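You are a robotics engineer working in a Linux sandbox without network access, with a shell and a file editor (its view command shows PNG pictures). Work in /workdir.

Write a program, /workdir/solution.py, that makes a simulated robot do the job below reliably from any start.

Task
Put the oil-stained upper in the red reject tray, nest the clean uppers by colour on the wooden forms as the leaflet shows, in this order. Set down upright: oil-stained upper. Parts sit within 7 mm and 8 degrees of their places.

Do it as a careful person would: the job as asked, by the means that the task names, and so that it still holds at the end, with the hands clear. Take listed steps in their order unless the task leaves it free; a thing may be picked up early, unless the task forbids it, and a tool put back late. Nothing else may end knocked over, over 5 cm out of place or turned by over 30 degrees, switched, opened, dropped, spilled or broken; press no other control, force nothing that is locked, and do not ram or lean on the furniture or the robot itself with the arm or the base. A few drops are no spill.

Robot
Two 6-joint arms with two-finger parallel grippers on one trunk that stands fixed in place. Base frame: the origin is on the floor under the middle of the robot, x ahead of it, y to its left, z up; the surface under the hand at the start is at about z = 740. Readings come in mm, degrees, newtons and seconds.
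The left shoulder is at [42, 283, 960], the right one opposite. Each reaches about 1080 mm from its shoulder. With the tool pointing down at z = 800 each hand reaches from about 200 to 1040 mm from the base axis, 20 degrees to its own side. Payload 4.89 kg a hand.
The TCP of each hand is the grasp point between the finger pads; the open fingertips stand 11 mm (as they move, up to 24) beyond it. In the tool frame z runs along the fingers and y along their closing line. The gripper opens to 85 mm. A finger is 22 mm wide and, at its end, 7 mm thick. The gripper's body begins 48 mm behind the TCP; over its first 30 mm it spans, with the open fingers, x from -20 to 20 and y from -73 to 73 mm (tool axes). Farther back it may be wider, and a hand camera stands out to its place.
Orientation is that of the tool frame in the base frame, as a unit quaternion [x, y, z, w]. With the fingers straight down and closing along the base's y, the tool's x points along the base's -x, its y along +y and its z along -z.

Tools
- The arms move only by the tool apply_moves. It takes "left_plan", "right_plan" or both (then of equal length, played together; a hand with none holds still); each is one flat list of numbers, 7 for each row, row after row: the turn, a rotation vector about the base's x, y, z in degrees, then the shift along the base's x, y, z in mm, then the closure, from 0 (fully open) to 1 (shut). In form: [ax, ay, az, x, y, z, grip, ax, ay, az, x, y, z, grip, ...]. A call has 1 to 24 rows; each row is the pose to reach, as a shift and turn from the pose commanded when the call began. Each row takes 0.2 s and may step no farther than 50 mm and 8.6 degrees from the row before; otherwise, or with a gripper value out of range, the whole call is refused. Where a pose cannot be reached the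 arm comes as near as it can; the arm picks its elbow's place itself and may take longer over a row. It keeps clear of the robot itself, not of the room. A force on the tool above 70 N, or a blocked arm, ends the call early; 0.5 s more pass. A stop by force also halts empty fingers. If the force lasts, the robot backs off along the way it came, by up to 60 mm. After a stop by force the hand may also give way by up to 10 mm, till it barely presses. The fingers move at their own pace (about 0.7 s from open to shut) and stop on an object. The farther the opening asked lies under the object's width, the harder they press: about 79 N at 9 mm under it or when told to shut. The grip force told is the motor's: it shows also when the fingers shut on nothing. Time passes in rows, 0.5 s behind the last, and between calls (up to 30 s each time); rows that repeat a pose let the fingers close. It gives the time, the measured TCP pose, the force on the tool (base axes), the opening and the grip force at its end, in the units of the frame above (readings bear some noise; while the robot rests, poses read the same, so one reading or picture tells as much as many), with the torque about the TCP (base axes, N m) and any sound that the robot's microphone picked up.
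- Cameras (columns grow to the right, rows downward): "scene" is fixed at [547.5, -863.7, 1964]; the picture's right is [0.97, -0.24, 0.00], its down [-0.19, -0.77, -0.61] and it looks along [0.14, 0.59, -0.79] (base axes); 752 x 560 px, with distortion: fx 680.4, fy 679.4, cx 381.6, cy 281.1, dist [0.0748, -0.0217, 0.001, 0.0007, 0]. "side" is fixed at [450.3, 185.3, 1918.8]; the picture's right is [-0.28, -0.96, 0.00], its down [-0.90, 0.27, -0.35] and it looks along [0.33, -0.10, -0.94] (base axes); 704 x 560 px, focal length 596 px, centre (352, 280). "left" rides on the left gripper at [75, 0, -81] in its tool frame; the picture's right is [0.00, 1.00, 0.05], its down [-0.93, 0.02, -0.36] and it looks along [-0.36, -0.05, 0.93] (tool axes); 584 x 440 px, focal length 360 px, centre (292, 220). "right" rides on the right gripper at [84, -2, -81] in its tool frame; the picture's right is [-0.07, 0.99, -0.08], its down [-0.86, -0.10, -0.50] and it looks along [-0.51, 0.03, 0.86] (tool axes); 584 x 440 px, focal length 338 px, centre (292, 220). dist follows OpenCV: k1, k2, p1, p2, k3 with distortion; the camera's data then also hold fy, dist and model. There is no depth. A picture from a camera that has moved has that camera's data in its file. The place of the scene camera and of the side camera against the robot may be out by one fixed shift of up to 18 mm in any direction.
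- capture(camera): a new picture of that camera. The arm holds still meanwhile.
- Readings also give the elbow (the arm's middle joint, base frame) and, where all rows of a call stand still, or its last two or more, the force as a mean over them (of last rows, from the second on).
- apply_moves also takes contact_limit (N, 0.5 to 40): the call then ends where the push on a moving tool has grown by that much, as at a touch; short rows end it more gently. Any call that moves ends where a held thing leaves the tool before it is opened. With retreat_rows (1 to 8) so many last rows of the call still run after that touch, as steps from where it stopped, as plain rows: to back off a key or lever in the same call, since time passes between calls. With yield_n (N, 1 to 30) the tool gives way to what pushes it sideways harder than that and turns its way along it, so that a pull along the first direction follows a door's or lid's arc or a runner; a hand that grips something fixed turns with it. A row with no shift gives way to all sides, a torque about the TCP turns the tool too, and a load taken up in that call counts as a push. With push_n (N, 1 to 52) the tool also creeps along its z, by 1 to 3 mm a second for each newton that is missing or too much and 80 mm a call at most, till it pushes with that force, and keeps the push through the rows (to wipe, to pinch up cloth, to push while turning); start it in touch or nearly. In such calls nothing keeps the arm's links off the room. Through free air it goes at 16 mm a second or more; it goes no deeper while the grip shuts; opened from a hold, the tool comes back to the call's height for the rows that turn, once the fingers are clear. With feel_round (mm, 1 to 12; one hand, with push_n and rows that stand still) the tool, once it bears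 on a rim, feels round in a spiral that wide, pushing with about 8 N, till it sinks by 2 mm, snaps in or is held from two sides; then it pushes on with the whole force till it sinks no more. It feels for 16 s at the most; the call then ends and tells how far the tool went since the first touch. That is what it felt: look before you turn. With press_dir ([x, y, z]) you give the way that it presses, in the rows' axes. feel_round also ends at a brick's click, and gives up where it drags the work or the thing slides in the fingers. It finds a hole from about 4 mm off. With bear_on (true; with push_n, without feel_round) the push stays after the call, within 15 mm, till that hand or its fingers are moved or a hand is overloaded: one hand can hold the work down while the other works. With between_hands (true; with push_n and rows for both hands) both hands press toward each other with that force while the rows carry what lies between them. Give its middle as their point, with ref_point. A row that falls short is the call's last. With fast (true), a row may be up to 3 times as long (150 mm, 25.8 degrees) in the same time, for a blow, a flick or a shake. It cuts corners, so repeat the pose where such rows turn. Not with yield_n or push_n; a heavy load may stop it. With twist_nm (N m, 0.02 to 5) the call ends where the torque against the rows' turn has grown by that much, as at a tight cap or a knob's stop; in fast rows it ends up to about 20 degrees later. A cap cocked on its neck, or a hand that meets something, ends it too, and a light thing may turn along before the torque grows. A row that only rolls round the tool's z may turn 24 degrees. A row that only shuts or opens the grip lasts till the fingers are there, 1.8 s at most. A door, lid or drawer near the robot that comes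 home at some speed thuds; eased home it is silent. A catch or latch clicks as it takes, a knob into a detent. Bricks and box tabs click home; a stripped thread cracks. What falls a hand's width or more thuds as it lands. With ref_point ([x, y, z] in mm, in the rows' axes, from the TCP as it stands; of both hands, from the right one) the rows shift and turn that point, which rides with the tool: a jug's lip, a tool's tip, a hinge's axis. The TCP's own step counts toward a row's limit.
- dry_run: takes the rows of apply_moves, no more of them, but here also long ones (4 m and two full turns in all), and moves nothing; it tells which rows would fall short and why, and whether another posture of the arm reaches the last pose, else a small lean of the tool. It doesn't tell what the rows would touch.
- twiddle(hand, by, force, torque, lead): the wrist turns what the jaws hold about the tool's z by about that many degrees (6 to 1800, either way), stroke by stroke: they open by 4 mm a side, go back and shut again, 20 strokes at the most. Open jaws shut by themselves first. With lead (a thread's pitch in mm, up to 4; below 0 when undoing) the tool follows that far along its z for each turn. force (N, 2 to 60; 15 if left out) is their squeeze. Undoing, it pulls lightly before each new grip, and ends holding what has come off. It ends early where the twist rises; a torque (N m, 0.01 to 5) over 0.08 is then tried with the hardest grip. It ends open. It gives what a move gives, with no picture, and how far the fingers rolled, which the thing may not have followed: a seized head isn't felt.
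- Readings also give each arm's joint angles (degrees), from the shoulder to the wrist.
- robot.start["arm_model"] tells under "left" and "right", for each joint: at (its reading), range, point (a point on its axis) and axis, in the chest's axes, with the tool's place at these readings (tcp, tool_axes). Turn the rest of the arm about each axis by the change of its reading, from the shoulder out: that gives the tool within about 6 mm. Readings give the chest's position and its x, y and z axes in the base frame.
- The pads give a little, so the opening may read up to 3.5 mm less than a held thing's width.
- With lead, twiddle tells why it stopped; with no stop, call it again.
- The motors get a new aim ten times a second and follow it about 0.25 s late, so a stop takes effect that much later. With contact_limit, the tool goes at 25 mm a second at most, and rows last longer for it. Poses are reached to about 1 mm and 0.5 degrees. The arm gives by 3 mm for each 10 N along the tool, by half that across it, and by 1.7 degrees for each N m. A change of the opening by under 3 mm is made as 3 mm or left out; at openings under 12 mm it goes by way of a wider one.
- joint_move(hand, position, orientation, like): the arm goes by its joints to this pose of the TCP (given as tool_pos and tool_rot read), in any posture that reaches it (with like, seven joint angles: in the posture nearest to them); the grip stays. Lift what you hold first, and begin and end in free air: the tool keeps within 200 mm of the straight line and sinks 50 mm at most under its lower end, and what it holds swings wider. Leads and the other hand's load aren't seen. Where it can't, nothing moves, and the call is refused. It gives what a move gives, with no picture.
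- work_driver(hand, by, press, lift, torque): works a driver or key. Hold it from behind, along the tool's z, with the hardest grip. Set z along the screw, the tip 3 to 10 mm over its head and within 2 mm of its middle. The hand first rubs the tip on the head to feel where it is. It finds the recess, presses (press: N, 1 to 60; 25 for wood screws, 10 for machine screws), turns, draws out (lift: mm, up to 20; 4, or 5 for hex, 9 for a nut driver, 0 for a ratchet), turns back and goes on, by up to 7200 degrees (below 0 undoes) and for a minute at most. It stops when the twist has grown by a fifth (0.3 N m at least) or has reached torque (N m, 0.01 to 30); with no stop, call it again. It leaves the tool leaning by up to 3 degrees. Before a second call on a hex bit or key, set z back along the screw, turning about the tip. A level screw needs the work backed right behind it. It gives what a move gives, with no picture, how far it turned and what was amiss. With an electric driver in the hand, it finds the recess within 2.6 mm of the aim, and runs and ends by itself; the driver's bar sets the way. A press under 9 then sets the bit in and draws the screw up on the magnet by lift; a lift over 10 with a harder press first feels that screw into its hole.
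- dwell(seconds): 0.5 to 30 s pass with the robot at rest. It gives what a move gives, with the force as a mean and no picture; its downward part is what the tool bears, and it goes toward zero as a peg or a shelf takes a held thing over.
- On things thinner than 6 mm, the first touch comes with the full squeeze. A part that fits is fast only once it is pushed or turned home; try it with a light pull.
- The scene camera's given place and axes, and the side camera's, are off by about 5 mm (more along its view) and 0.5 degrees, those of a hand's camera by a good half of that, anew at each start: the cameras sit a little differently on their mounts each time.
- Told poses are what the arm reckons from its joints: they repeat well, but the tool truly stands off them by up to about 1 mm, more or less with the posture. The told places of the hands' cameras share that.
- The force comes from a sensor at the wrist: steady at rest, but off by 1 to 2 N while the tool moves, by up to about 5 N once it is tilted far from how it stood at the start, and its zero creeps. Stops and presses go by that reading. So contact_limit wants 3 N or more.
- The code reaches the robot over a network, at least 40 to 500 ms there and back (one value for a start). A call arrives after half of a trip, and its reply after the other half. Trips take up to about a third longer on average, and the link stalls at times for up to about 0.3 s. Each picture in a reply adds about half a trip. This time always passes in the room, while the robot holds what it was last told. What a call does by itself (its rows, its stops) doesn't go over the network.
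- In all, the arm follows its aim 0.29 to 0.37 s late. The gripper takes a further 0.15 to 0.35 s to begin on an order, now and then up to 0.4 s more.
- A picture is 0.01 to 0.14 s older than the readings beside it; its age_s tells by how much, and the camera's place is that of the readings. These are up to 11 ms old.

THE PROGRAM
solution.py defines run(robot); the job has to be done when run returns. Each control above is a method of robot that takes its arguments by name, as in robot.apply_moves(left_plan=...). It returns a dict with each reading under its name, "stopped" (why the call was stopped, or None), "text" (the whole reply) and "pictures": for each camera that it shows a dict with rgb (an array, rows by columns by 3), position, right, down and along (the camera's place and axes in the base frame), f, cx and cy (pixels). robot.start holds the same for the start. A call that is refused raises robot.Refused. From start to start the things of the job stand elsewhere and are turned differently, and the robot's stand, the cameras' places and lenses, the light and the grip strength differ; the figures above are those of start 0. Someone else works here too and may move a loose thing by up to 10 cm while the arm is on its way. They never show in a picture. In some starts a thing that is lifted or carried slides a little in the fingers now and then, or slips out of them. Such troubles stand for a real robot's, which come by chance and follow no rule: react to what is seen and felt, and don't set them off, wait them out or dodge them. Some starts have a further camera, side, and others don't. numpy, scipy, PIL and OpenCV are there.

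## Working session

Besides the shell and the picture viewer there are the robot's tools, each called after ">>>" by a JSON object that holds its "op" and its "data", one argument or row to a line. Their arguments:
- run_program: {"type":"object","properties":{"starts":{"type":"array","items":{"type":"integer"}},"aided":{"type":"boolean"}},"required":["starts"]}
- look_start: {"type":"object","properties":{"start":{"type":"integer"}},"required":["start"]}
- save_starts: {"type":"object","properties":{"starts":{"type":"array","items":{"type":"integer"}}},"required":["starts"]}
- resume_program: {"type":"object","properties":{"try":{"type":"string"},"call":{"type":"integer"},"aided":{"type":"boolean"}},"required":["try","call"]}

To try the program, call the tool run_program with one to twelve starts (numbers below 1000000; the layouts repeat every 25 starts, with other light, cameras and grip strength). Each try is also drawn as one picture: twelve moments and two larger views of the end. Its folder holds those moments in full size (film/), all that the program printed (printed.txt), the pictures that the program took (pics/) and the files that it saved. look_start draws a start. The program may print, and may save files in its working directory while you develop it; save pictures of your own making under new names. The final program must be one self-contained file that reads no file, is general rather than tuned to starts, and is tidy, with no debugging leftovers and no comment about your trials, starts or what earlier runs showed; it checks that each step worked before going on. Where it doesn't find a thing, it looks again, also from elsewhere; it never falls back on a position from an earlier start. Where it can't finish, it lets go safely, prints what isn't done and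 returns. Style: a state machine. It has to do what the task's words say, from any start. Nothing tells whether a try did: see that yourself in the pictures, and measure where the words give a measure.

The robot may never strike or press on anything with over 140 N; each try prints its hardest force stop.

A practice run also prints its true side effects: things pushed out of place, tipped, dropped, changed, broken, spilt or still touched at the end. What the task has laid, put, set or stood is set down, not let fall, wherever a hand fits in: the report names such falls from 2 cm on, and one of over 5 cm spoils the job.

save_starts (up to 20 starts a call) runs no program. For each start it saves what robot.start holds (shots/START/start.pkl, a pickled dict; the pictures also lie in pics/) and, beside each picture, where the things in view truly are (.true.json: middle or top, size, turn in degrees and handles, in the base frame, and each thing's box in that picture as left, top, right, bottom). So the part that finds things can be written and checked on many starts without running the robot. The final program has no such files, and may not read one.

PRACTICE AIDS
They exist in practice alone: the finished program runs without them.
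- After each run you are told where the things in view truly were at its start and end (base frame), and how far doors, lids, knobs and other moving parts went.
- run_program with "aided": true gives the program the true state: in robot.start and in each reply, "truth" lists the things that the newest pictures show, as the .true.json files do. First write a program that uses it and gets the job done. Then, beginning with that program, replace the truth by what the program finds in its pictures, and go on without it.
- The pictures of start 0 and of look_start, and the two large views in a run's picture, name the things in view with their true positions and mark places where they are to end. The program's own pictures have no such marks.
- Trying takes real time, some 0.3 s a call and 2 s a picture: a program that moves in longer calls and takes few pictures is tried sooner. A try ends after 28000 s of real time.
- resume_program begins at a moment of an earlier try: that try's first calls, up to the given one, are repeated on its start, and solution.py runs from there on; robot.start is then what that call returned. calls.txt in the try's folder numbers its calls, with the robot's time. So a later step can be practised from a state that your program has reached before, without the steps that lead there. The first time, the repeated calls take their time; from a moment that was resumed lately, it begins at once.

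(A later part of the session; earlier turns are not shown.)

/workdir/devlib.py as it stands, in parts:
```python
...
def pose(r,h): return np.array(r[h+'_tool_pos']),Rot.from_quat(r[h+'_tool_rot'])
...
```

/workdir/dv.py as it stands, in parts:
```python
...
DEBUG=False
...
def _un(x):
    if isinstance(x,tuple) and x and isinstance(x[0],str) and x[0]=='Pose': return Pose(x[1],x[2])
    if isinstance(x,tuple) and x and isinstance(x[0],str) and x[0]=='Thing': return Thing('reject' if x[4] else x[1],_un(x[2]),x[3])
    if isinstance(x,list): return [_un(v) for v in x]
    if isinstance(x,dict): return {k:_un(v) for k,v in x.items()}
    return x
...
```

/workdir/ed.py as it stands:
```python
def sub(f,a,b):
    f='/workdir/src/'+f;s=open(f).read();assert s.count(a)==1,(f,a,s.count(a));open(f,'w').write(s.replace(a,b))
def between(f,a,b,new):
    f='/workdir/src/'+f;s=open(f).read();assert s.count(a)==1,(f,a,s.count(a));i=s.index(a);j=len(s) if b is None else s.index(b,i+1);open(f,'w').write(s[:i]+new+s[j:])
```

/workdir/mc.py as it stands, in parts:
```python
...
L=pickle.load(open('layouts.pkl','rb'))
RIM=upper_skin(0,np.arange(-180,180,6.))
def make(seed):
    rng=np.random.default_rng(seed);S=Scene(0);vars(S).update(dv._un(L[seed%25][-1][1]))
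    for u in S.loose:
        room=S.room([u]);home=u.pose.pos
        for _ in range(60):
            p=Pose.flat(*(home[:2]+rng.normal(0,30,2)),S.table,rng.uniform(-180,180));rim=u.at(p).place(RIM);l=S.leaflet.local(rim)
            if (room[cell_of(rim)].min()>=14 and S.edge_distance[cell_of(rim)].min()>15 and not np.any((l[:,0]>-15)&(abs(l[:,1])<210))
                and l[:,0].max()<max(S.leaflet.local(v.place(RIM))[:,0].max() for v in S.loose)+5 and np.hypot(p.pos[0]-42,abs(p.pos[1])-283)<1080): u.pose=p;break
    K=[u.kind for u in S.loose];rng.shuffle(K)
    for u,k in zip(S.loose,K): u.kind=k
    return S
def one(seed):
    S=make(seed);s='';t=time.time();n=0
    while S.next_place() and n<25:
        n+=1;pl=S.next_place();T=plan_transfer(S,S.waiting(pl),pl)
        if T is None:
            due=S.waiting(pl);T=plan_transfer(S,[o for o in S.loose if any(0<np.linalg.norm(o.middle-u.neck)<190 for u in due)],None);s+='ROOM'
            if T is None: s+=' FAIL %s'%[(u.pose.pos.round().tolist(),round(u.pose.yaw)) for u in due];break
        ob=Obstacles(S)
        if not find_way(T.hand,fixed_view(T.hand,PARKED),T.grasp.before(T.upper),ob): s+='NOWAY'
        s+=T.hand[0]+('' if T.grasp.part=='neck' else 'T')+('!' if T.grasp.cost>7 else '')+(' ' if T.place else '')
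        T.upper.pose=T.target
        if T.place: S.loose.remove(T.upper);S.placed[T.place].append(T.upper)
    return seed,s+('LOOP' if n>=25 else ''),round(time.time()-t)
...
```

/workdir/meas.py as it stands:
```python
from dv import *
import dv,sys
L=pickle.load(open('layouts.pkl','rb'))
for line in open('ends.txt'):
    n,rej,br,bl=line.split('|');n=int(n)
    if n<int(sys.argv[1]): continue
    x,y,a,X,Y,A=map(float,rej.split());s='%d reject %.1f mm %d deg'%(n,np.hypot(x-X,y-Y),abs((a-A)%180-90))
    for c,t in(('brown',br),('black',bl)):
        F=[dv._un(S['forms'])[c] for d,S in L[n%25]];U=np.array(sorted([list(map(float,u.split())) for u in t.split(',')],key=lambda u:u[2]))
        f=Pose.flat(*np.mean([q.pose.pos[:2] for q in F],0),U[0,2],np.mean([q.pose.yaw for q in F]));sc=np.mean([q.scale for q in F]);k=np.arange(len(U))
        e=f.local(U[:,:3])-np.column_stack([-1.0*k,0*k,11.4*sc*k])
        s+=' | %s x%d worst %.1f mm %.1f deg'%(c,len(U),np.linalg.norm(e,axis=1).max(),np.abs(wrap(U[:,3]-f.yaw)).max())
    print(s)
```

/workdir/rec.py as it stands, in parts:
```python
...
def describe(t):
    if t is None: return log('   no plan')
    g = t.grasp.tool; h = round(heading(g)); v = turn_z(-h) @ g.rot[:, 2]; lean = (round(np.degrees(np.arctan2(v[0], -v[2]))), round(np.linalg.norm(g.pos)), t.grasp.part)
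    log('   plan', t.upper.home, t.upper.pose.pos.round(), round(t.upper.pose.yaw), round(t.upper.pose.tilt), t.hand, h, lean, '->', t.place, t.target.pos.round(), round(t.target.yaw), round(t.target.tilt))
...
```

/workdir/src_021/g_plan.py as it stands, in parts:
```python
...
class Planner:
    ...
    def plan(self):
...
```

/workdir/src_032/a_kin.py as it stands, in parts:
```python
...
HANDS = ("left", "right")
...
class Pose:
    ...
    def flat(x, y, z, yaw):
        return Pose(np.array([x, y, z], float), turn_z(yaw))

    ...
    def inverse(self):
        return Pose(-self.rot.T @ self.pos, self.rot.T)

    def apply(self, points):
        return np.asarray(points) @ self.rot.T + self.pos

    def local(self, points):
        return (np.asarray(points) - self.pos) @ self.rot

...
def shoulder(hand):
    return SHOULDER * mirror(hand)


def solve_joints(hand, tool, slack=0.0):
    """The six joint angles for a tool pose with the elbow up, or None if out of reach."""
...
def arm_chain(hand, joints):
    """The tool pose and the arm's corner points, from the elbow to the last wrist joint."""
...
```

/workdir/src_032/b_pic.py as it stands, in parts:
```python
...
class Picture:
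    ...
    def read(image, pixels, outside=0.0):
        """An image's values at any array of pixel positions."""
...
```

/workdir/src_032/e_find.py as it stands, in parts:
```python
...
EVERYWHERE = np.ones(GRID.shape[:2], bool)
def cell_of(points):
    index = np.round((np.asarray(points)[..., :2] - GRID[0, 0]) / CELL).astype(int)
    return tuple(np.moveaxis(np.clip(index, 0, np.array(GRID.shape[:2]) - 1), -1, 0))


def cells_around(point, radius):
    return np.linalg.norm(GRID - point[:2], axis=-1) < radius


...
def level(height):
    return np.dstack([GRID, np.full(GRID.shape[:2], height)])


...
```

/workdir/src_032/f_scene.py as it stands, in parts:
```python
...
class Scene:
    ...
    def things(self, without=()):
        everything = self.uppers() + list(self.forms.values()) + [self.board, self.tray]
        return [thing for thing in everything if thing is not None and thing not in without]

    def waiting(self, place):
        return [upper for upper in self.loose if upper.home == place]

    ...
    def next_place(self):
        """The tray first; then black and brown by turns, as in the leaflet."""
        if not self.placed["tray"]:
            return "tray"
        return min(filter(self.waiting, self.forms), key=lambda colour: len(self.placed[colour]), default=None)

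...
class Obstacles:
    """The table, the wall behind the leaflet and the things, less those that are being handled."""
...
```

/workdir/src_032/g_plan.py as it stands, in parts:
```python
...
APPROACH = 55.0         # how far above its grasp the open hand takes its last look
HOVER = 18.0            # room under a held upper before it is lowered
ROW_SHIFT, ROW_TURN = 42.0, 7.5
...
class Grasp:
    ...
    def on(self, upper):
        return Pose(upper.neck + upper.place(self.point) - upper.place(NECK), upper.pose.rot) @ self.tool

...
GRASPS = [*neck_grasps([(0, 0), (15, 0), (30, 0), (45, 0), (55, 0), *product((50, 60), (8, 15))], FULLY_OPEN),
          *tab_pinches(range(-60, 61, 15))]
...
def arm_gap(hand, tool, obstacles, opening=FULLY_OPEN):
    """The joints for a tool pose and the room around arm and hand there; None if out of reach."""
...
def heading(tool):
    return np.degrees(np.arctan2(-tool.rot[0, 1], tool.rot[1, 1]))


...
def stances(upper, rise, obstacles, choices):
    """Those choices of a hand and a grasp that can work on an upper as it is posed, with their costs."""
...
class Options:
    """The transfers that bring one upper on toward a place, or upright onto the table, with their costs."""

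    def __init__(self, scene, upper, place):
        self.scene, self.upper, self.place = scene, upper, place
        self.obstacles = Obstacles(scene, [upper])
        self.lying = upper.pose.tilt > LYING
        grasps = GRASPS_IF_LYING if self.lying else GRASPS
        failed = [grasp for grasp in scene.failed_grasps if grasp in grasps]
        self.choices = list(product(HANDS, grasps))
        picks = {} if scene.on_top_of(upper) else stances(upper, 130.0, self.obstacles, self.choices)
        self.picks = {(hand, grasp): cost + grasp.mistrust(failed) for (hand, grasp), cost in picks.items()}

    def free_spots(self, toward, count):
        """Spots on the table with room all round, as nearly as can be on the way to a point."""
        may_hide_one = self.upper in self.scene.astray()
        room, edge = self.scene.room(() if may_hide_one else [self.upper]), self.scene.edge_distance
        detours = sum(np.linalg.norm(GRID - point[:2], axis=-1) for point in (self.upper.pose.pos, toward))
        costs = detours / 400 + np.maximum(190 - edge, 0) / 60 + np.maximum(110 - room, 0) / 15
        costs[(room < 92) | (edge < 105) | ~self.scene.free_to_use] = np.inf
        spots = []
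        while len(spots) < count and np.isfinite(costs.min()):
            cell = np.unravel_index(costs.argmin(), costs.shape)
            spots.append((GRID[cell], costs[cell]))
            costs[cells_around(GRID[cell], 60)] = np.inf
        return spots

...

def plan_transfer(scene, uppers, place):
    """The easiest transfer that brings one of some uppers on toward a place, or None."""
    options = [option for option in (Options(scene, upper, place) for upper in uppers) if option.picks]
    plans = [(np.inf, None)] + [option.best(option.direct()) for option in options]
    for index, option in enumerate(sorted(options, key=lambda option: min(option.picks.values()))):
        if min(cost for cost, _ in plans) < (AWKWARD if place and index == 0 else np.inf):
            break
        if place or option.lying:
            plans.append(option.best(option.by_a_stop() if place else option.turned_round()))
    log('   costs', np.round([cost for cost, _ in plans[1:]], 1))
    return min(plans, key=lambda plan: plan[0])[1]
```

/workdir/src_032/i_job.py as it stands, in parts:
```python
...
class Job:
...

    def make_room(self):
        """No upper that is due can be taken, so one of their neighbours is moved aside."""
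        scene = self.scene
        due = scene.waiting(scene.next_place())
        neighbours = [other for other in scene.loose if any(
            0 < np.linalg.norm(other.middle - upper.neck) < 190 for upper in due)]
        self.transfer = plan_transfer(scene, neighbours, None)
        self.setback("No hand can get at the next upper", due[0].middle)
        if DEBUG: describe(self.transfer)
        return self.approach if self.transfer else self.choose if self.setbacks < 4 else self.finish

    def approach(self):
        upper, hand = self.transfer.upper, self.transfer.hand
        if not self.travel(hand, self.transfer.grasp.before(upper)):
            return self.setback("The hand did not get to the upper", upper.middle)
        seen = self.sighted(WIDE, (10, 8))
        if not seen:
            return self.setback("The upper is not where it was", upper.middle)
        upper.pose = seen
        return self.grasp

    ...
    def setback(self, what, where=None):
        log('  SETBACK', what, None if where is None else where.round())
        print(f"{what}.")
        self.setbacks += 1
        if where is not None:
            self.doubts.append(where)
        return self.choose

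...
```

>>> {"op": "run_program", "data": {
  "starts": [1012,1013,1014,1015,1016,1017,1018,1019,1020,1021,1022,1023]
}}

```text
start 1012: the program ran to its end; ended at 532 s after 253 calls; force stops 0; side effects: none; picture: runs/033_start1012/film.png
truly, at the start (base frame, mm): oil-stained upper middle [569.0, 273.0, 797.0], turned -167.0 degrees; red reject tray top [785.0, -517.0, 749.0], turned 88.0 degrees; small brown upper middle [817.0, 188.0, 794.0], turned 21.0 degrees; small brown upper middle [731.0, -332.0, 794.0], turned 172.0 degrees; small brown upper middle [1017.0, -304.0, 794.0], turned -13.0 degrees; small brown upper middle [524.0, -131.0, 794.0], turned -32.0 degrees; small brown upper middle [580.0, 125.0, 794.0], turned -143.0 degrees; small black upper middle [795.0, 351.0, 794.0], turned 21.0 degrees; small black upper middle [608.0, 468.0, 794.0], turned 111.0 degrees; small black upper middle [864.0, -175.0, 794.0], turned 175.0 degrees; small black upper middle [898.0, 505.0, 794.0], turned -96.0 degrees; red reject tray middle [785.0, -517.0, 760.0], turned -92.0 degrees
truly, at the end (base frame, mm): oil-stained upper middle [784.0, -518.0, 801.0], turned 179.0 degrees; red reject tray top [785.0, -517.0, 749.0], turned 88.0 degrees; small brown upper middle [792.0, 57.0, 805.0], turned 12.0 degrees; small brown upper middle [789.0, 56.0, 840.0], turned 12.0 degrees; small brown upper middle [789.0, 56.0, 851.0], turned 12.0 degrees; small brown upper middle [790.0, 56.0, 828.0], turned 11.0 degrees; small brown upper middle [791.0, 56.0, 817.0], turned 11.0 degrees; small black upper middle [817.0, -55.0, 817.0], turned 12.0 degrees; small black upper middle [816.0, -56.0, 828.0], turned 12.0 degrees;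 small black upper middle [818.0, -55.0, 805.0], turned 13.0 degrees; small black upper middle [816.0, -56.0, 840.0], turned 12.0 degrees
truly, parts that move: light switch rocker turns from -7 (shut) to 7 (open) degrees: 7 at the start, 7 to 7 on the way, 7 at the end
An upper slipped out of the fingers.
The upper is not where it was.
An upper slipped out of the fingers.
Done: the oil-stained upper stands in the reject tray and the clean uppers are nested by colour.

start 1013: the program ran to its end; ended at 639 s after 239 calls; force stops 0; side effects: none; picture: runs/033_start1013/film.png
truly, at the start (base frame, mm): oil-stained upper middle [931.0, -412.0, 796.0], turned -180.0 degrees; red reject tray top [715.0, -566.0, 751.0], turned 97.0 degrees; small brown upper middle [609.0, -432.0, 797.0], turned 170.0 degrees; small brown upper middle [614.0, 387.0, 797.0], turned 61.0 degrees; small brown upper middle [796.0, -291.0, 797.0], turned -1.0 degrees; small brown upper middle [619.0, -219.0, 797.0], turned 83.0 degrees; small brown upper middle [894.0, 384.0, 797.0], turned -62.0 degrees; small black upper middle [543.0, 226.0, 797.0], turned 160.0 degrees; small black upper middle [802.0, 84.0, 797.0], turned 10.0 degrees; small black upper middle [920.0, 239.0, 797.0], turned 179.0 degrees; small black upper middle [603.0, 3.0, 797.0], turned -110.0 degrees; red reject tray middle [715.0, -566.0, 761.0], turned -83.0 degrees
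truly, at the end (base frame, mm): oil-stained upper middle [717.0, -566.0, 800.0], turned 7.0 degrees; red reject tray top [715.0, -566.0, 751.0], turned 97.0 degrees; small brown upper middle [785.0, -43.0, 821.0], turned -3.0 degrees; small brown upper middle [783.0, -43.0, 856.0], turned -3.0 degrees; small brown upper middle [783.0, -43.0, 844.0], turned -2.0 degrees; small brown upper middle [786.0, -43.0, 809.0], turned -2.0 degrees; small brown upper middle [784.0, -43.0, 832.0], turned -2.0 degrees; small black upper middle [778.0, -161.0, 832.0], turned -2.0 degrees; small black upper middle [779.0, -160.0, 821.0], turned -2.0 degrees; small black upper middle [777.0, -160.0, 844.0], turned -2.0 degrees; small black upper middle [780.0, -160.0, 809.0], turned -2.0 degrees
truly, parts that move: light switch rocker turns from -7 (shut) to 7 (open) degrees: 7 at the start, 7 to 7 on the way, 7 at the end
Done: the oil-stained upper stands in the reject tray and the clean uppers are nested by colour.

start 1014: the program ran to its end; ended at 666 s after 269 calls; force stops 0; side effects: none; picture: runs/033_start1014/film.png
truly, at the start (base frame, mm): oil-stained upper middle [1004.0, 311.0, 796.0], turned -155.0 degrees; red reject tray top [531.0, -459.0, 749.0], turned 87.0 degrees; small brown upper middle [506.0, 115.0, 795.0], turned -101.0 degrees; small brown upper middle [620.0, 526.0, 795.0], turned 88.0 degrees; small brown upper middle [834.0, -377.0, 795.0], turned 16.0 degrees; small brown upper middle [800.0, 169.0, 795.0], turned -20.0 degrees; small brown upper middle [1049.0, 471.0, 795.0], turned 140.0 degrees; small black upper middle [785.0, -244.0, 795.0], turned 161.0 degrees; small black upper middle [605.0, -314.0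, 795.0], turned 159.0 degrees; small black upper middle [542.0, -95.0, 795.0], turned 25.0 degrees; small black upper middle [754.0, 353.0, 795.0], turned -41.0 degrees; red reject tray middle [531.0, -459.0, 759.0], turned -93.0 degrees
truly, at the end (base frame, mm): oil-stained upper middle [528.0, -460.0, 800.0], turned 177.0 degrees; red reject tray top [531.0, -459.0, 749.0], turned 87.0 degrees; small brown upper middle [808.0, 39.0, 806.0], turned -10.0 degrees; small brown upper middle [805.0, 39.0, 843.0], turned -13.0 degrees; small brown upper middle [806.0, 39.0, 831.0], turned -12.0 degrees; small brown upper middle [807.0, 39.0, 819.0], turned -11.0 degrees; small brown upper middle [805.0, 38.0, 855.0], turned -12.0 degrees; small black upper middle [786.0, -80.0, 806.0], turned -12.0 degrees; small black upper middle [786.0, -80.0, 819.0], turned -13.0 degrees; small black upper middle [784.0, -81.0, 831.0], turned -14.0 degrees; small black upper middle [784.0, -81.0, 844.0], turned -15.0 degrees; orange t-shirt middle [591.0, -696.0, 788.0], its own corners (two of the hem, then the upper outer ends) [[602.0, -602.0, 748.0], [608.0, -710.0, 746.0], [481.0, -592.0, 757.0], [663.0, -641.0, 746.0]], the middle of its top edge [538.0, -798.0, 749.0], 12% lying open; red reject tray middle [531.0, -459.0, 759.0], turned -93.0 degrees
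truly, parts that move: light switch rocker turns from -7 (shut) to 7 (open) degrees: 7 at the start, 7 to 7 on the way, 7 at the end
Done: the oil-stained upper stands in the reject tray and the clean uppers are nested by colour.

start 1015: the program ran to its end; ended at 522 s after 236 calls; force stops 0; side effects: none; picture: runs/033_start1015/film.png
truly, at the start (base frame, mm): oil-stained upper middle [883.0, -46.0, 795.0], turned -5.0 degrees; red reject tray top [639.0, -679.0, 750.0], turned 69.0 degrees; small brown upper middle [643.0, 33.0, 797.0], turned 31.0 degrees; small brown upper middle [582.0, -239.0, 797.0], turned -81.0 degrees; small brown upper middle [857.0, -511.0, 797.0], turned 176.0 degrees; small brown upper middle [981.0, 85.0, 797.0], turned -11.0 degrees; small brown upper middle [774.0, 136.0, 797.0], turned -178.0 degrees; small black upper middle [833.0, 246.0, 797.0], turned -5.0 degrees; small black upper middle [529.0, -409.0, 797.0], turned 148.0 degrees; small black upper middle [1053.0, 218.0, 797.0], turned -43.0 degrees; small black upper middle [790.0, -390.0, 797.0], turned 171.0 degrees; red reject tray middle [639.0, -679.0, 760.0], turned -111.0 degrees
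truly, at the end (base frame, mm): oil-stained upper middle [638.0, -678.0, 799.0], turned 159.0 degrees; red reject tray top [639.0, -679.0, 750.0], turned 69.0 degrees; small brown upper middle [824.0, -153.0, 832.0], turned -13.0 degrees; small brown upper middle [826.0, -153.0, 808.0], turned -12.0 degrees; small brown upper middle [825.0, -153.0, 820.0], turned -13.0 degrees; small brown upper middle [823.0, -153.0, 844.0], turned -14.0 degrees; small brown upper middle [823.0, -154.0, 856.0], turned -15.0 degrees; small black upper middle [797.0, -269.0, 844.0], turned -15.0 degrees; small black upper middle [799.0, -268.0, 820.0], turned -13.0 degrees; small black upper middle [798.0, -269.0, 832.0], turned -14.0 degrees; small black upper middle [800.0, -268.0, 808.0], turned -12.0 degrees; red reject tray middle [639.0, -679.0, 760.0], turned -111.0 degrees; orange t-shirt middle [583.0, -878.0, 790.0], its own corners (two of the hem, then the upper outer ends) [[597.0, -785.0, 750.0], [599.0, -893.0, 748.0], [476.0, -770.0, 758.0], [657.0, -825.0, 747.0]], the middle of its top edge [526.0, -978.0, 751.0], 12% lying open
The upper is not where it was.
Done: the oil-stained upper stands in the reject tray and the clean uppers are nested by colour.

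start 1016: the program ran to its end; ended at 495 s after 226 calls; force stops 0; side effects: none; picture: runs/033_start1016/film.png
truly, at the start (base frame, mm): oil-stained upper middle [655.0, 592.0, 795.0], turned 122.0 degrees; red reject tray top [734.0, -387.0, 747.0], turned 82.0 degrees; small brown upper middle [595.0, 182.0, 794.0], turned -129.0 degrees; small brown upper middle [915.0, 600.0, 794.0], turned -179.0 degrees; small brown upper middle [621.0, 374.0, 794.0], turned 5.0 degrees; small brown upper middle [861.0, 428.0, 794.0], turned -14.0 degrees; small brown upper middle [895.0, -226.0, 794.0], turned -10.0 degrees; small black upper middle [826.0, -124.0, 794.0], turned -160.0 degrees; small black upper middle [787.0, 281.0, 794.0], turned -178.0 degrees; small black upper middle [613.0, -197.0, 794.0], turned 61.0 degrees; small black upper middle [582.0, -26.0, 794.0], turned 125.0 degrees
truly, at the end (base frame, mm): oil-stained upper middle [735.0, -388.0, 799.0], turned -8.0 degrees; red reject tray top [734.0, -387.0, 747.0], turned 82.0 degrees; small brown upper middle [794.0, 155.0, 805.0], turned 3.0 degrees; small brown upper middle [791.0, 153.0, 842.0], turned 1.0 degrees; small brown upper middle [793.0, 154.0, 817.0], turned 2.0 degrees; small brown upper middle [792.0, 154.0, 829.0], turned 2.0 degrees; small brown upper middle [791.0, 152.0, 854.0], turned 0.0 degrees; small black upper middle [797.0, 33.0, 805.0], turned 3.0 degrees; small black upper middle [794.0, 33.0, 829.0], turned 1.0 degrees; small black upper middle [794.0, 31.0, 842.0], turned -1.0 degrees; small black upper middle [795.0, 33.0, 817.0], turned 2.0 degrees
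truly, parts that move: light switch rocker turns from -7 (shut) to 7 (open) degrees: 7 at the start, 7 to 7 on the way, 7 at the end
The upper is not where it was.
Done: the oil-stained upper stands in the reject tray and the clean uppers are nested by colour.

start 1017: the program ran to its end; ended at 616 s after 273 calls; force stops 0; side effects: none; picture: runs/033_start1017/film.png
truly, at the start (base frame, mm): oil-stained upper middle [571.0, 355.0, 783.0], turned -147.0 degrees; red reject tray top [770.0, -533.0, 738.0], turned 85.0 degrees; small brown upper middle [916.0, -280.0, 786.0], turned -176.0 degrees; small brown upper middle [700.0, -359.0, 786.0], turned -5.0 degrees; small brown upper middle [656.0, -190.0, 786.0], turned -14.0 degrees; small brown upper middle [976.0, 289.0, 786.0], turned -90.0 degrees; small brown upper middle [915.0, 427.0, 786.0], turned 166.0 degrees; small black upper middle [649.0, 10.0, 786.0], turned -171.0 degrees; small black upper middle [893.0, 120.0, 786.0], turned -41.0 degrees; small black upper middle [762.0, 259.0, 786.0], turned -31.0 degrees; small black upper middle [985.0, -436.0, 786.0], turned -19.0 degrees
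truly, at the end (base frame, mm): oil-stained upper middle [771.0, -534.0, 786.0], turned -5.0 degrees; red reject tray top [771.0, -534.0, 738.0], turned 85.0 degrees; small brown upper middle [867.0, -25.0, 835.0], turned -3.0 degrees; small brown upper middle [869.0, -24.0, 811.0], turned -2.0 degrees; small brown upper middle [870.0, -24.0, 798.0], turned -1.0 degrees; small brown upper middle [867.0, -25.0, 823.0], turned -3.0 degrees; small brown upper middle [867.0, -25.0, 848.0], turned -3.0 degrees; small black upper middle [866.0, -147.0, 798.0], turned -1.0 degrees; small black upper middle [865.0, -147.0, 811.0], turned -2.0 degrees; small black upper middle [865.0, -148.0, 824.0], turned -3.0 degrees; small black upper middle [864.0, -149.0, 837.0], turned -4.0 degrees
The upper is not where it was.
Done: the oil-stained upper stands in the reject tray and the clean uppers are nested by colour.

start 1018: the program ran to its end; ended at 532 s after 234 calls; force stops 0; side effects: none; picture: runs/033_start1018/film.png
truly, at the start (base frame, mm): oil-stained upper middle [524.0, -524.0, 783.0], turned -26.0 degrees; red reject tray top [653.0, -690.0, 736.0], turned 75.0 degrees; small brown upper middle [689.0, 172.0, 782.0], turned 11.0 degrees; small brown upper middle [499.0, -197.0, 782.0], turned -49.0 degrees; small brown upper middle [669.0, 319.0, 782.0], turned -153.0 degrees; small brown upper middle [877.0, 140.0, 782.0], turned 8.0 degrees; small brown upper middle [779.0, 0.0, 782.0], turned 4.0 degrees; small black upper middle [790.0, -380.0, 782.0], turned 168.0 degrees; small black upper middle [989.0, 295.0, 782.0], turned 16.0 degrees; small black upper middle [593.0, -5.0, 782.0], turned 65.0 degrees; small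 black upper middle [820.0, -537.0, 782.0], turned 5.0 degrees
truly, at the end (base frame, mm): oil-stained upper middle [652.0, -689.0, 787.0], turned -14.0 degrees; red reject tray top [653.0, -690.0, 736.0], turned 75.0 degrees; small brown upper middle [782.0, -128.0, 817.0], turned -10.0 degrees; small brown upper middle [783.0, -128.0, 805.0], turned -9.0 degrees; small brown upper middle [782.0, -129.0, 841.0], turned -9.0 degrees; small brown upper middle [782.0, -129.0, 828.0], turned -10.0 degrees; small brown upper middle [785.0, -128.0, 793.0], turned -9.0 degrees; small black upper middle [767.0, -245.0, 793.0], turned -9.0 degrees; small black upper middle [764.0, -246.0, 829.0], turned -11.0 degrees; small black upper middle [766.0, -245.0, 805.0], turned -9.0 degrees; small black upper middle [765.0, -245.0, 817.0], turned -10.0 degrees
truly, parts that move: light switch rocker turns from -7 (shut) to 7 (open) degrees: 7 at the start, 7 to 7 on the way, 7 at the end
An upper slipped out of the fingers.
Done: the oil-stained upper stands in the reject tray and the clean uppers are nested by colour.

start 1019: the program ran to its end; ended at 580 s after 229 calls; force stops 0; side effects: none; picture: runs/033_start1019/film.png
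truly, at the start (base frame, mm): oil-stained upper middle [839.0, 28.0, 795.0], turned -169.0 degrees; red reject tray top [734.0, -631.0, 750.0], turned 87.0 degrees; small brown upper middle [533.0, -460.0, 796.0], turned -143.0 degrees; small brown upper middle [520.0, -237.0, 796.0], turned -165.0 degrees; small brown upper middle [980.0, 310.0, 796.0], turned -160.0 degrees; small brown upper middle [864.0, 175.0, 796.0], turned -21.0 degrees; small brown upper middle [590.0, -18.0, 796.0], turned -170.0 degrees; small black upper middle [614.0, 338.0, 796.0], turned -15.0 degrees; small black upper middle [775.0, -327.0, 796.0], turned -9.0 degrees; small black upper middle [565.0, 174.0, 796.0], turned -13.0 degrees; small black upper middle [808.0, -467.0, 796.0], turned 0.0 degrees
truly, at the end (base frame, mm): oil-stained upper middle [733.0, -631.0, 798.0], turned -4.0 degrees; red reject tray top [734.0, -631.0, 750.0], turned 87.0 degrees; small brown upper middle [780.0, -100.0, 831.0], turned -7.0 degrees; small brown upper middle [781.0, -99.0, 819.0], turned -7.0 degrees; small brown upper middle [779.0, -99.0, 855.0], turned -6.0 degrees; small brown upper middle [779.0, -100.0, 842.0], turned -7.0 degrees; small brown upper middle [782.0, -100.0, 807.0], turned -7.0 degrees; small black upper middle [766.0, -216.0, 843.0], turned -7.0 degrees; small black upper middle [769.0, -216.0, 807.0], turned -7.0 degrees; small black upper middle [767.0, -216.0, 831.0], turned -9.0 degrees; small black upper middle [768.0, -216.0, 819.0], turned -8.0 degrees; orange t-shirt middle [621.0, -847.0, 789.0], its own corners (two of the hem, then the upper outer ends) [[625.0, -753.0, 749.0], [639.0, -860.0, 747.0], [504.0, -751.0, 758.0], [689.0, -786.0,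 747.0]], the middle of its top edge [576.0, -952.0, 750.0], 12% lying open
truly, parts that move: light switch rocker turns from -7 (shut) to 7 (open) degrees: 7 at the start, 7 to 7 on the way, 7 at the end
Done: the oil-stained upper stands in the reject tray and the clean uppers are nested by colour.

start 1020: the program ran to its end; ended at 693 s after 285 calls; force stops 0; side effects: none; picture: runs/033_start1020/film.png
truly, at the start (base frame, mm): oil-stained upper middle [947.0, 300.0, 796.0], turned -6.0 degrees; red reject tray top [789.0, -508.0, 747.0], turned 95.0 degrees; small brown upper middle [681.0, -172.0, 792.0], turned -9.0 degrees; small brown upper middle [711.0, 437.0, 792.0], turned -2.0 degrees; small brown upper middle [966.0, -354.0, 792.0], turned 11.0 degrees; small brown upper middle [943.0, 138.0, 792.0], turned 166.0 degrees; small brown upper middle [674.0, -303.0, 792.0], turned -48.0 degrees; small black upper middle [683.0, 109.0, 792.0], turned 90.0 degrees; small black upper middle [938.0, 490.0, 792.0], turned -60.0 degrees; small black upper middle [757.0, 274.0, 792.0], turned -56.0 degrees; small black upper middle [915.0, -214.0, 792.0], turned -13.0 degrees; red reject tray middle [789.0, -508.0, 758.0], turned -85.0 degrees
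truly, at the end (base frame, mm): oil-stained upper middle [788.0, -507.0, 800.0], turned 4.0 degrees; red reject tray top [789.0, -508.0, 747.0], turned 95.0 degrees; small brown upper middle [899.0, 36.0, 803.0], turned -1.0 degrees; small brown upper middle [897.0, 36.0, 826.0], turned -2.0 degrees; small brown upper middle [896.0, 35.0, 838.0], turned -3.0 degrees; small brown upper middle [896.0, 35.0, 850.0], turned -4.0 degrees; small brown upper middle [898.0, 36.0, 815.0], turned -2.0 degrees; small black upper middle [896.0, -80.0, 815.0], turned -2.0 degrees; small black upper middle [895.0, -80.0, 838.0], turned -3.0 degrees; small black upper middle [895.0, -80.0, 827.0], turned -2.0 degrees; small black upper middle [898.0, -80.0, 803.0], turned -2.0 degrees
truly, parts that move: light switch rocker turns from -7 (shut) to 7 (open) degrees: 7 at the start, 7 to 7 on the way, 7 at the end
The upper is not where it was.
Done: the oil-stained upper stands in the reject tray and the clean uppers are nested by colour.

start 1021: the program ran to its end; ended at 591 s after 232 calls; force stops 0; side effects: none; picture: runs/033_start1021/film.png
truly, at the start (base frame, mm): oil-stained upper middle [571.0, -55.0, 800.0], turned -18.0 degrees; red reject tray top [572.0, -456.0, 753.0], turned 70.0 degrees; small brown upper middle [664.0, 99.0, 799.0], turned 34.0 degrees; small brown upper middle [956.0, 195.0, 799.0], turned -17.0 degrees; small brown upper middle [810.0, -198.0, 799.0], turned -2.0 degrees; small brown upper middle [1101.0, 297.0, 799.0], turned 169.0 degrees; small brown upper middle [1093.0, 440.0, 799.0], turned -98.0 degrees; small black upper middle [833.0, -382.0, 799.0], turned -26.0 degrees; small black upper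 middle [849.0, 469.0, 799.0], turned -92.0 degrees; small black upper middle [716.0, 233.0, 799.0], turned -9.0 degrees; small black upper middle [635.0, -288.0, 799.0], turned -6.0 degrees; red reject tray middle [572.0, -456.0, 763.0], turned -110.0 degrees
truly, at the end (base frame, mm): oil-stained upper middle [571.0, -456.0, 804.0], turned 160.0 degrees; red reject tray top [573.0, -456.0, 753.0], turned 70.0 degrees; small brown upper middle [867.0, 41.0, 811.0], turned -13.0 degrees; small brown upper middle [867.0, 41.0, 824.0], turned -14.0 degrees; small brown upper middle [865.0, 41.0, 835.0], turned -15.0 degrees; small brown upper middle [865.0, 40.0, 860.0], turned -16.0 degrees; small brown upper middle [864.0, 41.0, 847.0], turned -15.0 degrees; small black upper middle [842.0, -76.0, 811.0], turned -14.0 degrees; small black upper middle [839.0, -77.0, 848.0], turned -16.0 degrees; small black upper middle [841.0, -76.0, 824.0], turned -15.0 degrees; small black upper middle [840.0, -76.0, 836.0], turned -15.0 degrees; orange t-shirt middle [618.0, -683.0, 792.0], its own corners (two of the hem, then the upper outer ends) [[633.0, -590.0, 752.0], [634.0, -698.0, 750.0], [513.0, -574.0, 761.0], [693.0, -631.0, 750.0]], the middle of its top edge [561.0, -782.0, 753.0], 12% lying open; red reject tray middle [573.0, -456.0, 763.0], turned -110.0 degrees
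Done: the oil-stained upper stands in the reject tray and the clean uppers are nested by colour.

start 1022: the program ran to its end; ended at 542 s after 246 calls; force stops 0; side effects: none; picture: runs/033_start1022/film.png
truly, at the start (base frame, mm): oil-stained upper middle [618.0, -376.0, 790.0], turned 3.0 degrees; red reject tray top [749.0, -520.0, 742.0], turned 93.0 degrees; small brown upper middle [611.0, -151.0, 789.0], turned 152.0 degrees; small brown upper middle [437.0, 366.0, 789.0], turned 126.0 degrees; small brown upper middle [1015.0, -324.0, 789.0], turned -179.0 degrees; small brown upper middle [783.0, 338.0, 789.0], turned -4.0 degrees; small brown upper middle [872.0, 511.0, 789.0], turned -26.0 degrees; small black upper middle [637.0, 130.0, 789.0], turned -143.0 degrees; small black upper middle [793.0, 186.0, 789.0], turned -7.0 degrees; small black upper middle [605.0, 253.0, 789.0], turned 7.0 degrees; small black upper middle [848.0, -210.0, 789.0], turned 177.0 degrees; red reject tray middle [749.0, -520.0, 753.0], turned -87.0 degrees
truly, at the end (base frame, mm): oil-stained upper middle [749.0, -519.0, 793.0], turned 2.0 degrees; red reject tray top [749.0, -520.0, 742.0], turned 93.0 degrees; small brown upper middle [781.0, 48.0, 801.0], turned 11.0 degrees; small brown upper middle [778.0, 46.0, 837.0], turned 10.0 degrees; small brown upper middle [778.0, 46.0, 849.0], turned 10.0 degrees; small brown upper middle [779.0, 47.0, 825.0], turned 10.0 degrees; small brown upper middle [780.0, 47.0, 813.0], turned 10.0 degrees; small black upper middle [805.0, -71.0, 801.0], turned 10.0 degrees; small black upper middle [802.0, -71.0, 837.0], turned 11.0 degrees; small black upper middle [803.0, -72.0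, 825.0], turned 9.0 degrees; small black upper middle [804.0, -72.0, 813.0], turned 10.0 degrees
Done: the oil-stained upper stands in the reject tray and the clean uppers are nested by colour.

start 1023: the program ran to its end; ended at 487 s after 219 calls; force stops 0; side effects: none; picture: runs/033_start1023/film.png
truly, at the start (base frame, mm): oil-stained upper middle [621.0, 135.0, 786.0], turned -39.0 degrees; red reject tray top [594.0, -636.0, 738.0], turned 89.0 degrees; small brown upper middle [568.0, -89.0, 784.0], turned 161.0 degrees; small brown upper middle [608.0, 309.0, 784.0], turned -177.0 degrees; small brown upper middle [775.0, -371.0, 784.0], turned -35.0 degrees; small brown upper middle [586.0, -308.0, 784.0], turned 111.0 degrees; small brown upper middle [881.0, -524.0, 784.0], turned -19.0 degrees; small black upper middle [914.0, 122.0, 784.0], turned 0.0 degrees; small black upper middle [831.0, -2.0, 784.0], turned -21.0 degrees; small black upper middle [566.0, -477.0, 784.0], turned -24.0 degrees; small black upper middle [839.0, 326.0, 784.0], turned -65.0 degrees; red reject tray middle [594.0, -636.0, 749.0], turned -91.0 degrees
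truly, at the end (base frame, mm): oil-stained upper middle [594.0, -635.0, 790.0], turned -1.0 degrees; red reject tray top [594.0, -636.0, 738.0], turned 89.0 degrees; small brown upper middle [778.0, -122.0, 796.0], turned -8.0 degrees; small brown upper middle [775.0, -123.0, 832.0], turned -10.0 degrees; small brown upper middle [777.0, -122.0, 808.0], turned -9.0 degrees; small brown upper middle [776.0, -123.0, 820.0], turned -9.0 degrees; small brown upper middle [775.0, -123.0, 844.0], turned -9.0 degrees; small black upper middle [760.0, -240.0, 831.0], turned -9.0 degrees; small black upper middle [763.0, -240.0, 796.0], turned -7.0 degrees; small black upper middle [761.0, -240.0, 807.0], turned -8.0 degrees; small black upper middle [760.0, -240.0, 819.0], turned -8.0 degrees; red reject tray middle [594.0, -636.0, 749.0], turned -91.0 degrees
Done: the oil-stained upper stands in the reject tray and the clean uppers are nested by colour.
```

```bash
cd /workdir && cat >> ends.txt <<'EOF'
1012 | 784 -518 179 785 -517 88 | 792 57 805 12, 789 56 840 12, 789 56 851 12, 790 56 828 11, 791 56 817 11 | 817 -55 817 12, 816 -56 828 12, 818 -55 805 13, 816 -56 840 12
1013 | 717 -566 7 715 -566 97 | 785 -43 821 -3, 783 -43 856 -3, 783 -43 844 -2, 786 -43 809 -2, 784 -43 832 -2 | 778 -161 832 -2, 779 -160 821 -2, 777 -160 844 -2, 780 -160 809 -2
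1014 | 528 -460 177 531 -459 87 | 808 39 806 -10, 805 39 843 -13, 806 39 831 -12, 807 39 819 -11, 805 38 855 -12 | 786 -80 806 -12, 786 -80 819 -13, 784 -81 831 -14, 784 -81 844 -15
1015 | 638 -678 159 639 -679 69 | 824 -153 832 -13, 826 -153 808 -12, 825 -153 820 -13, 823 -153 844 -14, 823 -154 856 -15 | 797 -269 844 -15, 799 -268 820 -13, 798 -269 832 -14, 800 -268 808 -12
1016 | 735 -388 -8 734 -387 82 | 794 155 805 3, 791 153 842 1, 793 154 817 2, 792 154 829 2, 791 152 854 0 | 797 33 805 3, 794 33 829 1, 794 31 842 -1, 795 33 817 2
1017 | 771 -534 -5 771 -534 85 | 867 -25 835 -3, 869 -24 811 -2, 870 -24 798 -1, 867 -25 823 -3, 867 -25 848 -3 | 866 -147 798 -1, 865 -147 811 -2, 865 -148 824 -3, 864 -149 837 -4
1018 | 652 -689 -14 653 -690 75 | 782 -128 817 -10, 783 -128 805 -9, 782 -129 841 -9, 782 -129 828 -10, 785 -128 793 -9 | 767 -245 793 -9, 764 -246 829 -11, 766 -245 805 -9, 765 -245 817 -10
1019 | 733 -631 -4 734 -631 87 | 780 -100 831 -7, 781 -99 819 -7, 779 -99 855 -6, 779 -100 842 -7, 782 -100 807 -7 | 766 -216 843 -7, 769 -216 807 -7, 767 -216 831 -9, 768 -216 819 -8
1020 | 788 -507 4 789 -508 95 | 899 36 803 -1, 897 36 826 -2, 896 35 838 -3, 896 35 850 -4, 898 36 815 -2 | 896 -80 815 -2, 895 -80 838 -3, 895 -80 827 -2, 898 -80 803 -2
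1021 | 571 -456 160 573 -456 70 | 867 41 811 -13, 867 41 824 -14, 865 41 835 -15, 865 40 860 -16, 864 41 847 -15 | 842 -76 811 -14, 839 -77 848 -16, 841 -76 824 -15, 840 -76 836 -15
1022 | 749 -519 2 749 -520 93 | 781 48 801 11, 778 46 837 10, 778 46 849 10, 779 47 825 10, 780 47 813 10 | 805 -71 801 10, 802 -71 837 11, 803 -72 825 9, 804 -72 813 10
1023 | 594 -635 -1 594 -636 89 | 778 -122 796 -8, 775 -123 832 -10, 777 -122 808 -9, 776 -123 820 -9, 775 -123 844 -9 | 760 -240 831 -9, 763 -240 796 -7, 761 -240 807 -8, 760 -240 819 -8
EOF
python meas.py 1012; wc -l mc.txt; grep -E "ROOM|FAIL|NOWAY|LOOP|T" mc.txt
```

```text
1012 reject 1.4 mm 1 deg | brown x5 worst 2.4 mm 1.6 deg | black x4 worst 2.2 mm 0.6 deg
1013 reject 2.0 mm 0 deg | brown x5 worst 1.8 mm 0.8 deg | black x4 worst 1.8 mm 0.2 deg
1014 reject 3.2 mm 0 deg | brown x5 worst 3.1 mm 1.7 deg | black x4 worst 3.6 mm 3.7 deg
1015 reject 1.4 mm 0 deg | brown x5 worst 1.8 mm 1.6 deg | black x4 worst 1.4 mm 1.6 deg
1016 reject 1.4 mm 0 deg | brown x5 worst 2.8 mm 1.9 deg | black x4 worst 2.3 mm 2.9 deg
1017 reject 0.0 mm 0 deg | brown x5 worst 2.0 mm 1.0 deg | black x4 worst 4.1 mm 2.0 deg
1018 reject 1.4 mm 1 deg | brown x5 worst 2.8 mm 0.7 deg | black x4 worst 1.3 mm 1.7 deg
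1019 reject 1.0 mm 1 deg | brown x5 worst 2.8 mm 1.1 deg | black x4 worst 2.0 mm 1.9 deg
1020 reject 1.4 mm 1 deg | brown x5 worst 2.5 mm 2.1 deg | black x4 worst 2.3 mm 1.1 deg
1021 reject 2.0 mm 0 deg | brown x5 worst 2.3 mm 2.1 deg | black x4 worst 3.3 mm 2.1 deg
1022 reject 1.0 mm 1 deg | brown x5 worst 2.6 mm 0.6 deg | black x4 worst 1.7 mm 1.6 deg
1023 reject 1.0 mm 0 deg | brown x5 worst 3.9 mm 2.8 deg | black x4 worst 2.6 mm 1.8 deg
168 mc.txt
21 r r r r r l!r l ROOM FAIL [([1110.0, 419.0, 749.0], -170)] 5
```

```bash
cd /workdir && cat > w.py <<'EOF'
from mc import *
S=make(21)
while True:
    pl=S.next_place();T=plan_transfer(S,S.waiting(pl),pl)
    if T is None: break
    T.upper.pose=T.target
    if T.place: S.loose.remove(T.upper);S.placed[T.place].append(T.upper)
print(pl,[(u.kind,u.pose.pos.round(),round(u.pose.yaw)) for u in S.loose])
u=S.waiting(pl)[0];print(u.neck)
ch=list(product(HANDS,GRASPS))
for name,wo in (('all',[u]),('none',S.loose)):
    st=stances(u,130.,Obstacles(S,wo),ch);print(name,[(h,g.part,round(heading(g.tool)),round(g.cost,1),round(c,1)) for (h,g),c in st.items()])
print([(h,g.part,round(heading(g.tool)),round(g.cost,1),arm_gap(h,g.on(u),Obstacles(S,S.loose),g.opening)) for h,g in ch if solve_joints(h,g.on(u)) is not None])
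# the farthest necks of the real layouts
R=[]
for k in L:
    S=Scene(0);vars(S).update(dv._un(L[k][-1][1]))
    for u in S.loose: R.append((min(np.hypot(*(u.neck-shoulder(h))[:2]) for h in HANDS),min(np.hypot(*(u.pose.pos-shoulder(h))[:2]) for h in HANDS),np.hypot(*u.pose.pos[:2]),k,*u.pose.pos[:2],u.pose.yaw,*S.leaflet.local(u.pose.pos)[:2]))
R=np.array(R);print(R[np.argsort(-R[:,1])][:10]);print(R[:,-2:].min(0),R[:,-2:].max(0))
print(np.array([[*dv._un(L[k][-1][1]['leaflet']).pos,dv._un(L[k][-1][1]['leaflet']).yaw] for k in sorted(L)]).round())
EOF
python w.py; wc -l mc.txt; grep -E "ROOM|FAIL|NOWAY|LOOP|T" mc.txt
```

```text
black [('brown', array([931., 162., 749.]), 165), ('brown', array([798., 421., 749.]), 127), ('black', array([1110.,  419.,  749.]), -170)]
[1146.17  425.91  823.36]
all []
none [('left', 'neck', 180, 13.0, np.float64(9.7)), ('left', 'neck', 165, 13.6, np.float64(8.7)), ('left', 'tab edges', 180, np.float64(23.9), np.float64(11.9))]
[('left', 'neck', 180, 13.0, (array([ -6.78,  90.91,  12.06, 162.94,  92.58,   1.49]), np.float64(24.209555359935734))), ('left', 'neck', 165, 13.6, (array([-10.65,  88.72,  16.57, 164.32,  76.29,  -8.1 ]), np.float64(24.209555359935734))), ('left', 'tab edges', 180, np.float64(21.8), (array([ -6.85,  80.85,  18.62, 144.43,  92.06,   2.06]), 30.0)), ('left', 'tab edges', 180, np.float64(23.9), (array([ -6.7 ,  80.03,  30.86, 170.85,  92.65,   1.53]), 30.0))]
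[[1029.53 1065.47 1144.54    7.   1113.87  263.2   -24.17    9.52  467.3 ]
 [1086.48 1049.66 1141.42   21.   1102.33  296.16  169.09   14.44  358.2 ]
 [1038.91 1034.04 1179.03   21.   1093.84  440.04  -97.09  -28.46  495.79]
 [ 983.08 1020.87 1081.08   11.   1059.78 -213.53    3.77   30.3  -298.23]
 [ 981.95 1013.46 1075.4    15.   1053.1   217.87  -42.83  -21.34  465.59]
 [1047.74 1009.07 1071.85    0.   1049.04 -219.95 -165.14  -22.95 -289.92]
 [1019.55  991.89 1151.32   14.   1050.58  470.97  139.97   -0.58  523.13]
 [ 944.03  979.76  984.54   15.    980.84   85.35  -10.27  -60.94  319.93]
 [ 943.47  979.55 1011.53    7.   1000.77  147.12   -4.59  -85.92  336.32]
 [ 938.15  975.75 1086.33    1.   1032.32 -338.27   18.72  -38.03 -356.09]]
[-464.49 -396.6 ] [ 53.92 560.9 ]
[[ 996.   66.  742.   15.]
 [ 996.   18.  738.   12.]
 [ 954. -138.  739.   -8.]
 [ 972.  102.  751.   14.]
 [ 924.  -78.  735.    0.]
 [ 984.   96.  748.    6.]
 [1092.   48.  739.    2.]
 [1038. -198.  747.   -8.]
 [ 984.  150.  732.    4.]
 [ 924.   48.  731.   -0.]
 [ 900. -198.  744.   -9.]
 [ 990.   78.  740.    8.]
 [ 954.   36.  747.   13.]
 [ 936. -102.  748.   -2.]
 [ 948.  -42.  744.  -11.]
 [ 966. -240.  747.  -13.]
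 [ 954.  102.  744.    2.]
 [1020.  -78.  738.   -2.]
 [ 924. -264.  733.   -9.]
 [ 930. -168.  747.   -7.]
 [1056.  -24.  745.   -2.]
 [1002.  -48.  749.  -14.]
 [ 942.   24.  739.   11.]
 [ 918. -192.  734.   -7.]
 [ 936.  144.  749.    6.]]
174 mc.txt
21 r r r r r l!r l ROOM FAIL [([1110.0, 419.0, 749.0], -170)] 5
```

```bash
cd /workdir && pkill -f mc.py; cat > w.py <<'EOF'
from ed import *
sub('g_plan.py','''    def __init__(self, scene, upper, place):
        self.scene, self.upper, self.place = scene, upper, place
''','''    def __init__(self, scene, upper, place, region):
        self.scene, self.upper, self.place = scene, upper, place
        self.region = region & scene.free_to_use
''')
sub('g_plan.py','''(edge < 105) | ~self.scene.free_to_use] = np.inf''','''(edge < 105) | ~self.region] = np.inf''')
sub('g_plan.py','''def plan_transfer(scene, uppers, place):
    """The easiest transfer that brings one of some uppers on toward a place, or None."""
    options = [option for option in (Options(scene, upper, place) for upper in uppers) if option.picks]
''','''def plan_transfer(scene, uppers, place, region=EVERYWHERE):
    """The easiest transfer that brings one of some uppers on toward a place, stopping only in the region."""
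    options = [option for option in (Options(scene, upper, place, region) for upper in uppers) if option.picks]
''')
sub('g_plan.py','''    return min(plans, key=lambda plan: plan[0])[1]
''','''    return min(plans, key=lambda plan: plan[0])[1]


def plan_clearing(scene, upper):
    """A transfer that takes another upper out of the way of the hand or arm that is to get this one, or None."""
    others = [other for other in scene.loose if other is not upper]
    holds = stances(upper, LIFT, Obstacles(scene, scene.loose), product(HANDS, GRASPS))
    blockers, lane = [], cells_around(upper.neck, 190)
    if holds:
        hand, grasp = min(holds, key=holds.get)
        tool = grasp.on(upper)
        blockers = [other for other in others
                    if arm_gap(hand, tool, Obstacles(scene, scene.things([other])), grasp.opening)[1] < 10]
        for corner in arm_chain(hand, solve_joints(hand, tool))[1][1:]:
            lane |= cells_around(corner, 190) & (corner[2] < scene.table + 200)
    neighbours = [other for other in others if lane[cell_of(other.middle)]]
    return plan_transfer(scene, blockers, None, ~lane) or plan_transfer(scene, neighbours, None, ~lane)
''')
sub('g_plan.py','''HOVER = 18.0 ''','''LIFT = 130.0            # how high a hand has to be able to raise what it has grasped
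HOVER = 18.0 ''')
f='/workdir/src/g_plan.py';s=open(f).read();print(s.count(', 130.0, self.obstacles'));open(f,'w').write(s.replace(', 130.0, self.obstacles',', LIFT, self.obstacles'))
between('i_job.py','    def make_room(self):','    def approach(self):','''    def make_room(self):
        """No upper that is due can be taken, so one that stands in the way is moved aside."""
        due = self.scene.waiting(self.scene.next_place())
        blocked = due[self.setbacks % len(due)]
        self.transfer = plan_clearing(self.scene, blocked)
        self.setback("No hand can get at the next upper", blocked.middle)
        if DEBUG: describe(self.transfer)
        return self.approach if self.transfer else self.choose if self.setbacks < 4 else self.finish

''')
EOF
python w.py && python - <<'EOF'
s=open('/workdir/mc.py').read()
s=s.replace("T=plan_transfer(S,[o for o in S.loose if any(0<np.linalg.norm(o.middle-u.neck)<190 for u in due)],None);","T=plan_clearing(S,due[n%len(due)]);")
s=s.replace("    for u in S.loose:\n        room","    if seed>=1000: move(S,rng)\n    for u in S.loose:\n        room")
s=s.replace("def make(seed):",'''def far(p): return np.hypot(p[0]-42,abs(p[1])-283)
def move(S,rng):
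    mid=Pose(np.append(np.mean([u.pose.pos[:2] for u in S.loose],0),S.table),S.leaflet.rot);off=mid.local(S.leaflet.pos)
    while True:
        yaw=rng.uniform(-16,16);T=Pose.flat(rng.uniform(890,1130)-off[0],10+6*yaw+rng.uniform(-140,140),S.table,yaw)@mid.inverse()
        if max(far(T.apply(t.pose.pos)) for t in S.things())<1080: break
    for t in S.things(): t.pose=T@t.pose
    S.leaflet=T@S.leaflet;S.heaps=[T.apply(h) for h in S.heaps];c=cell_of(T.local(level(S.table)))
    S.edge_distance,S.free_to_use=S.edge_distance[c],S.free_to_use[c]
def make(seed):''')
open('/workdir/mc.py','w').write(s)
EOF
python - <<'EOF'
import sys;sys.path.insert(0,'/workdir')
from mc import *
for k in sorted(L):
    S=Scene(0);vars(S).update(dv._un(L[k][-1][1]));print(k,L[k][-1][0][5:8],np.mean([u.pose.pos[:2] for u in S.loose],0).round(),round(S.leaflet.yaw),end='; ')
EOF
python mc.py 21 22; nohup python mc.py 1000 1400 > mc.txt 2>&1 &
sleep 540; wc -l /workdir/mc.txt; grep -E "ROOM|FAIL|NOWAY|LOOP|T|Err" /workdir/mc.txt
```

```text
3
0 031 [770. 145.] 15; 1 031 [772.  61.] 12; 2 030 [773. -19.] -8; 3 030 [737. 124.] 14; 4 030 [685.  -5.] 0; 5 030 [751. 156.] 6; 6 030 [810. 150.] 2; 7 030 [829. -86.] -8; 8 030 [790. 215.] 4; 9 030 [712. 142.] 0; 10 030 [707. -97.] -9; 11 025 [773. 207.] 8; 12 029 [741.  95.] 13; 13 029 [733.  -4.] -2; 14 026 [750.  92.] -11; 15 026 [793. -88.] -13; 16 029 [734. 189.] 2; 17 031 [802.  20.] -2; 18 031 [722. -72.] -9; 19 031 [709. -49.] -7; 20 031 [821.  71.] -2; 21 031 [823.  80.] -14; 22 031 [722.  71.] 11; 23 031 [720. -88.] -7; 24 031 [692. 197.] 6; 21 r r r r r l!r l ROOMll!r l ll  8
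141 /workdir/mc.txt
1005 r rr r rr r lr r ROOM FAIL [([1110.0, 254.0, 748.0], -160)] 6
1044 r l l l l r l ll ll ROOM FAIL [([1113.0, -164.0, 747.0], -174)] 6
1079 lr l l l l r l ROOM FAIL [([1091.0, -107.0, 735.0], 174)] 4
1121 ROOMllT!r r r r l l r lr r l  9
```

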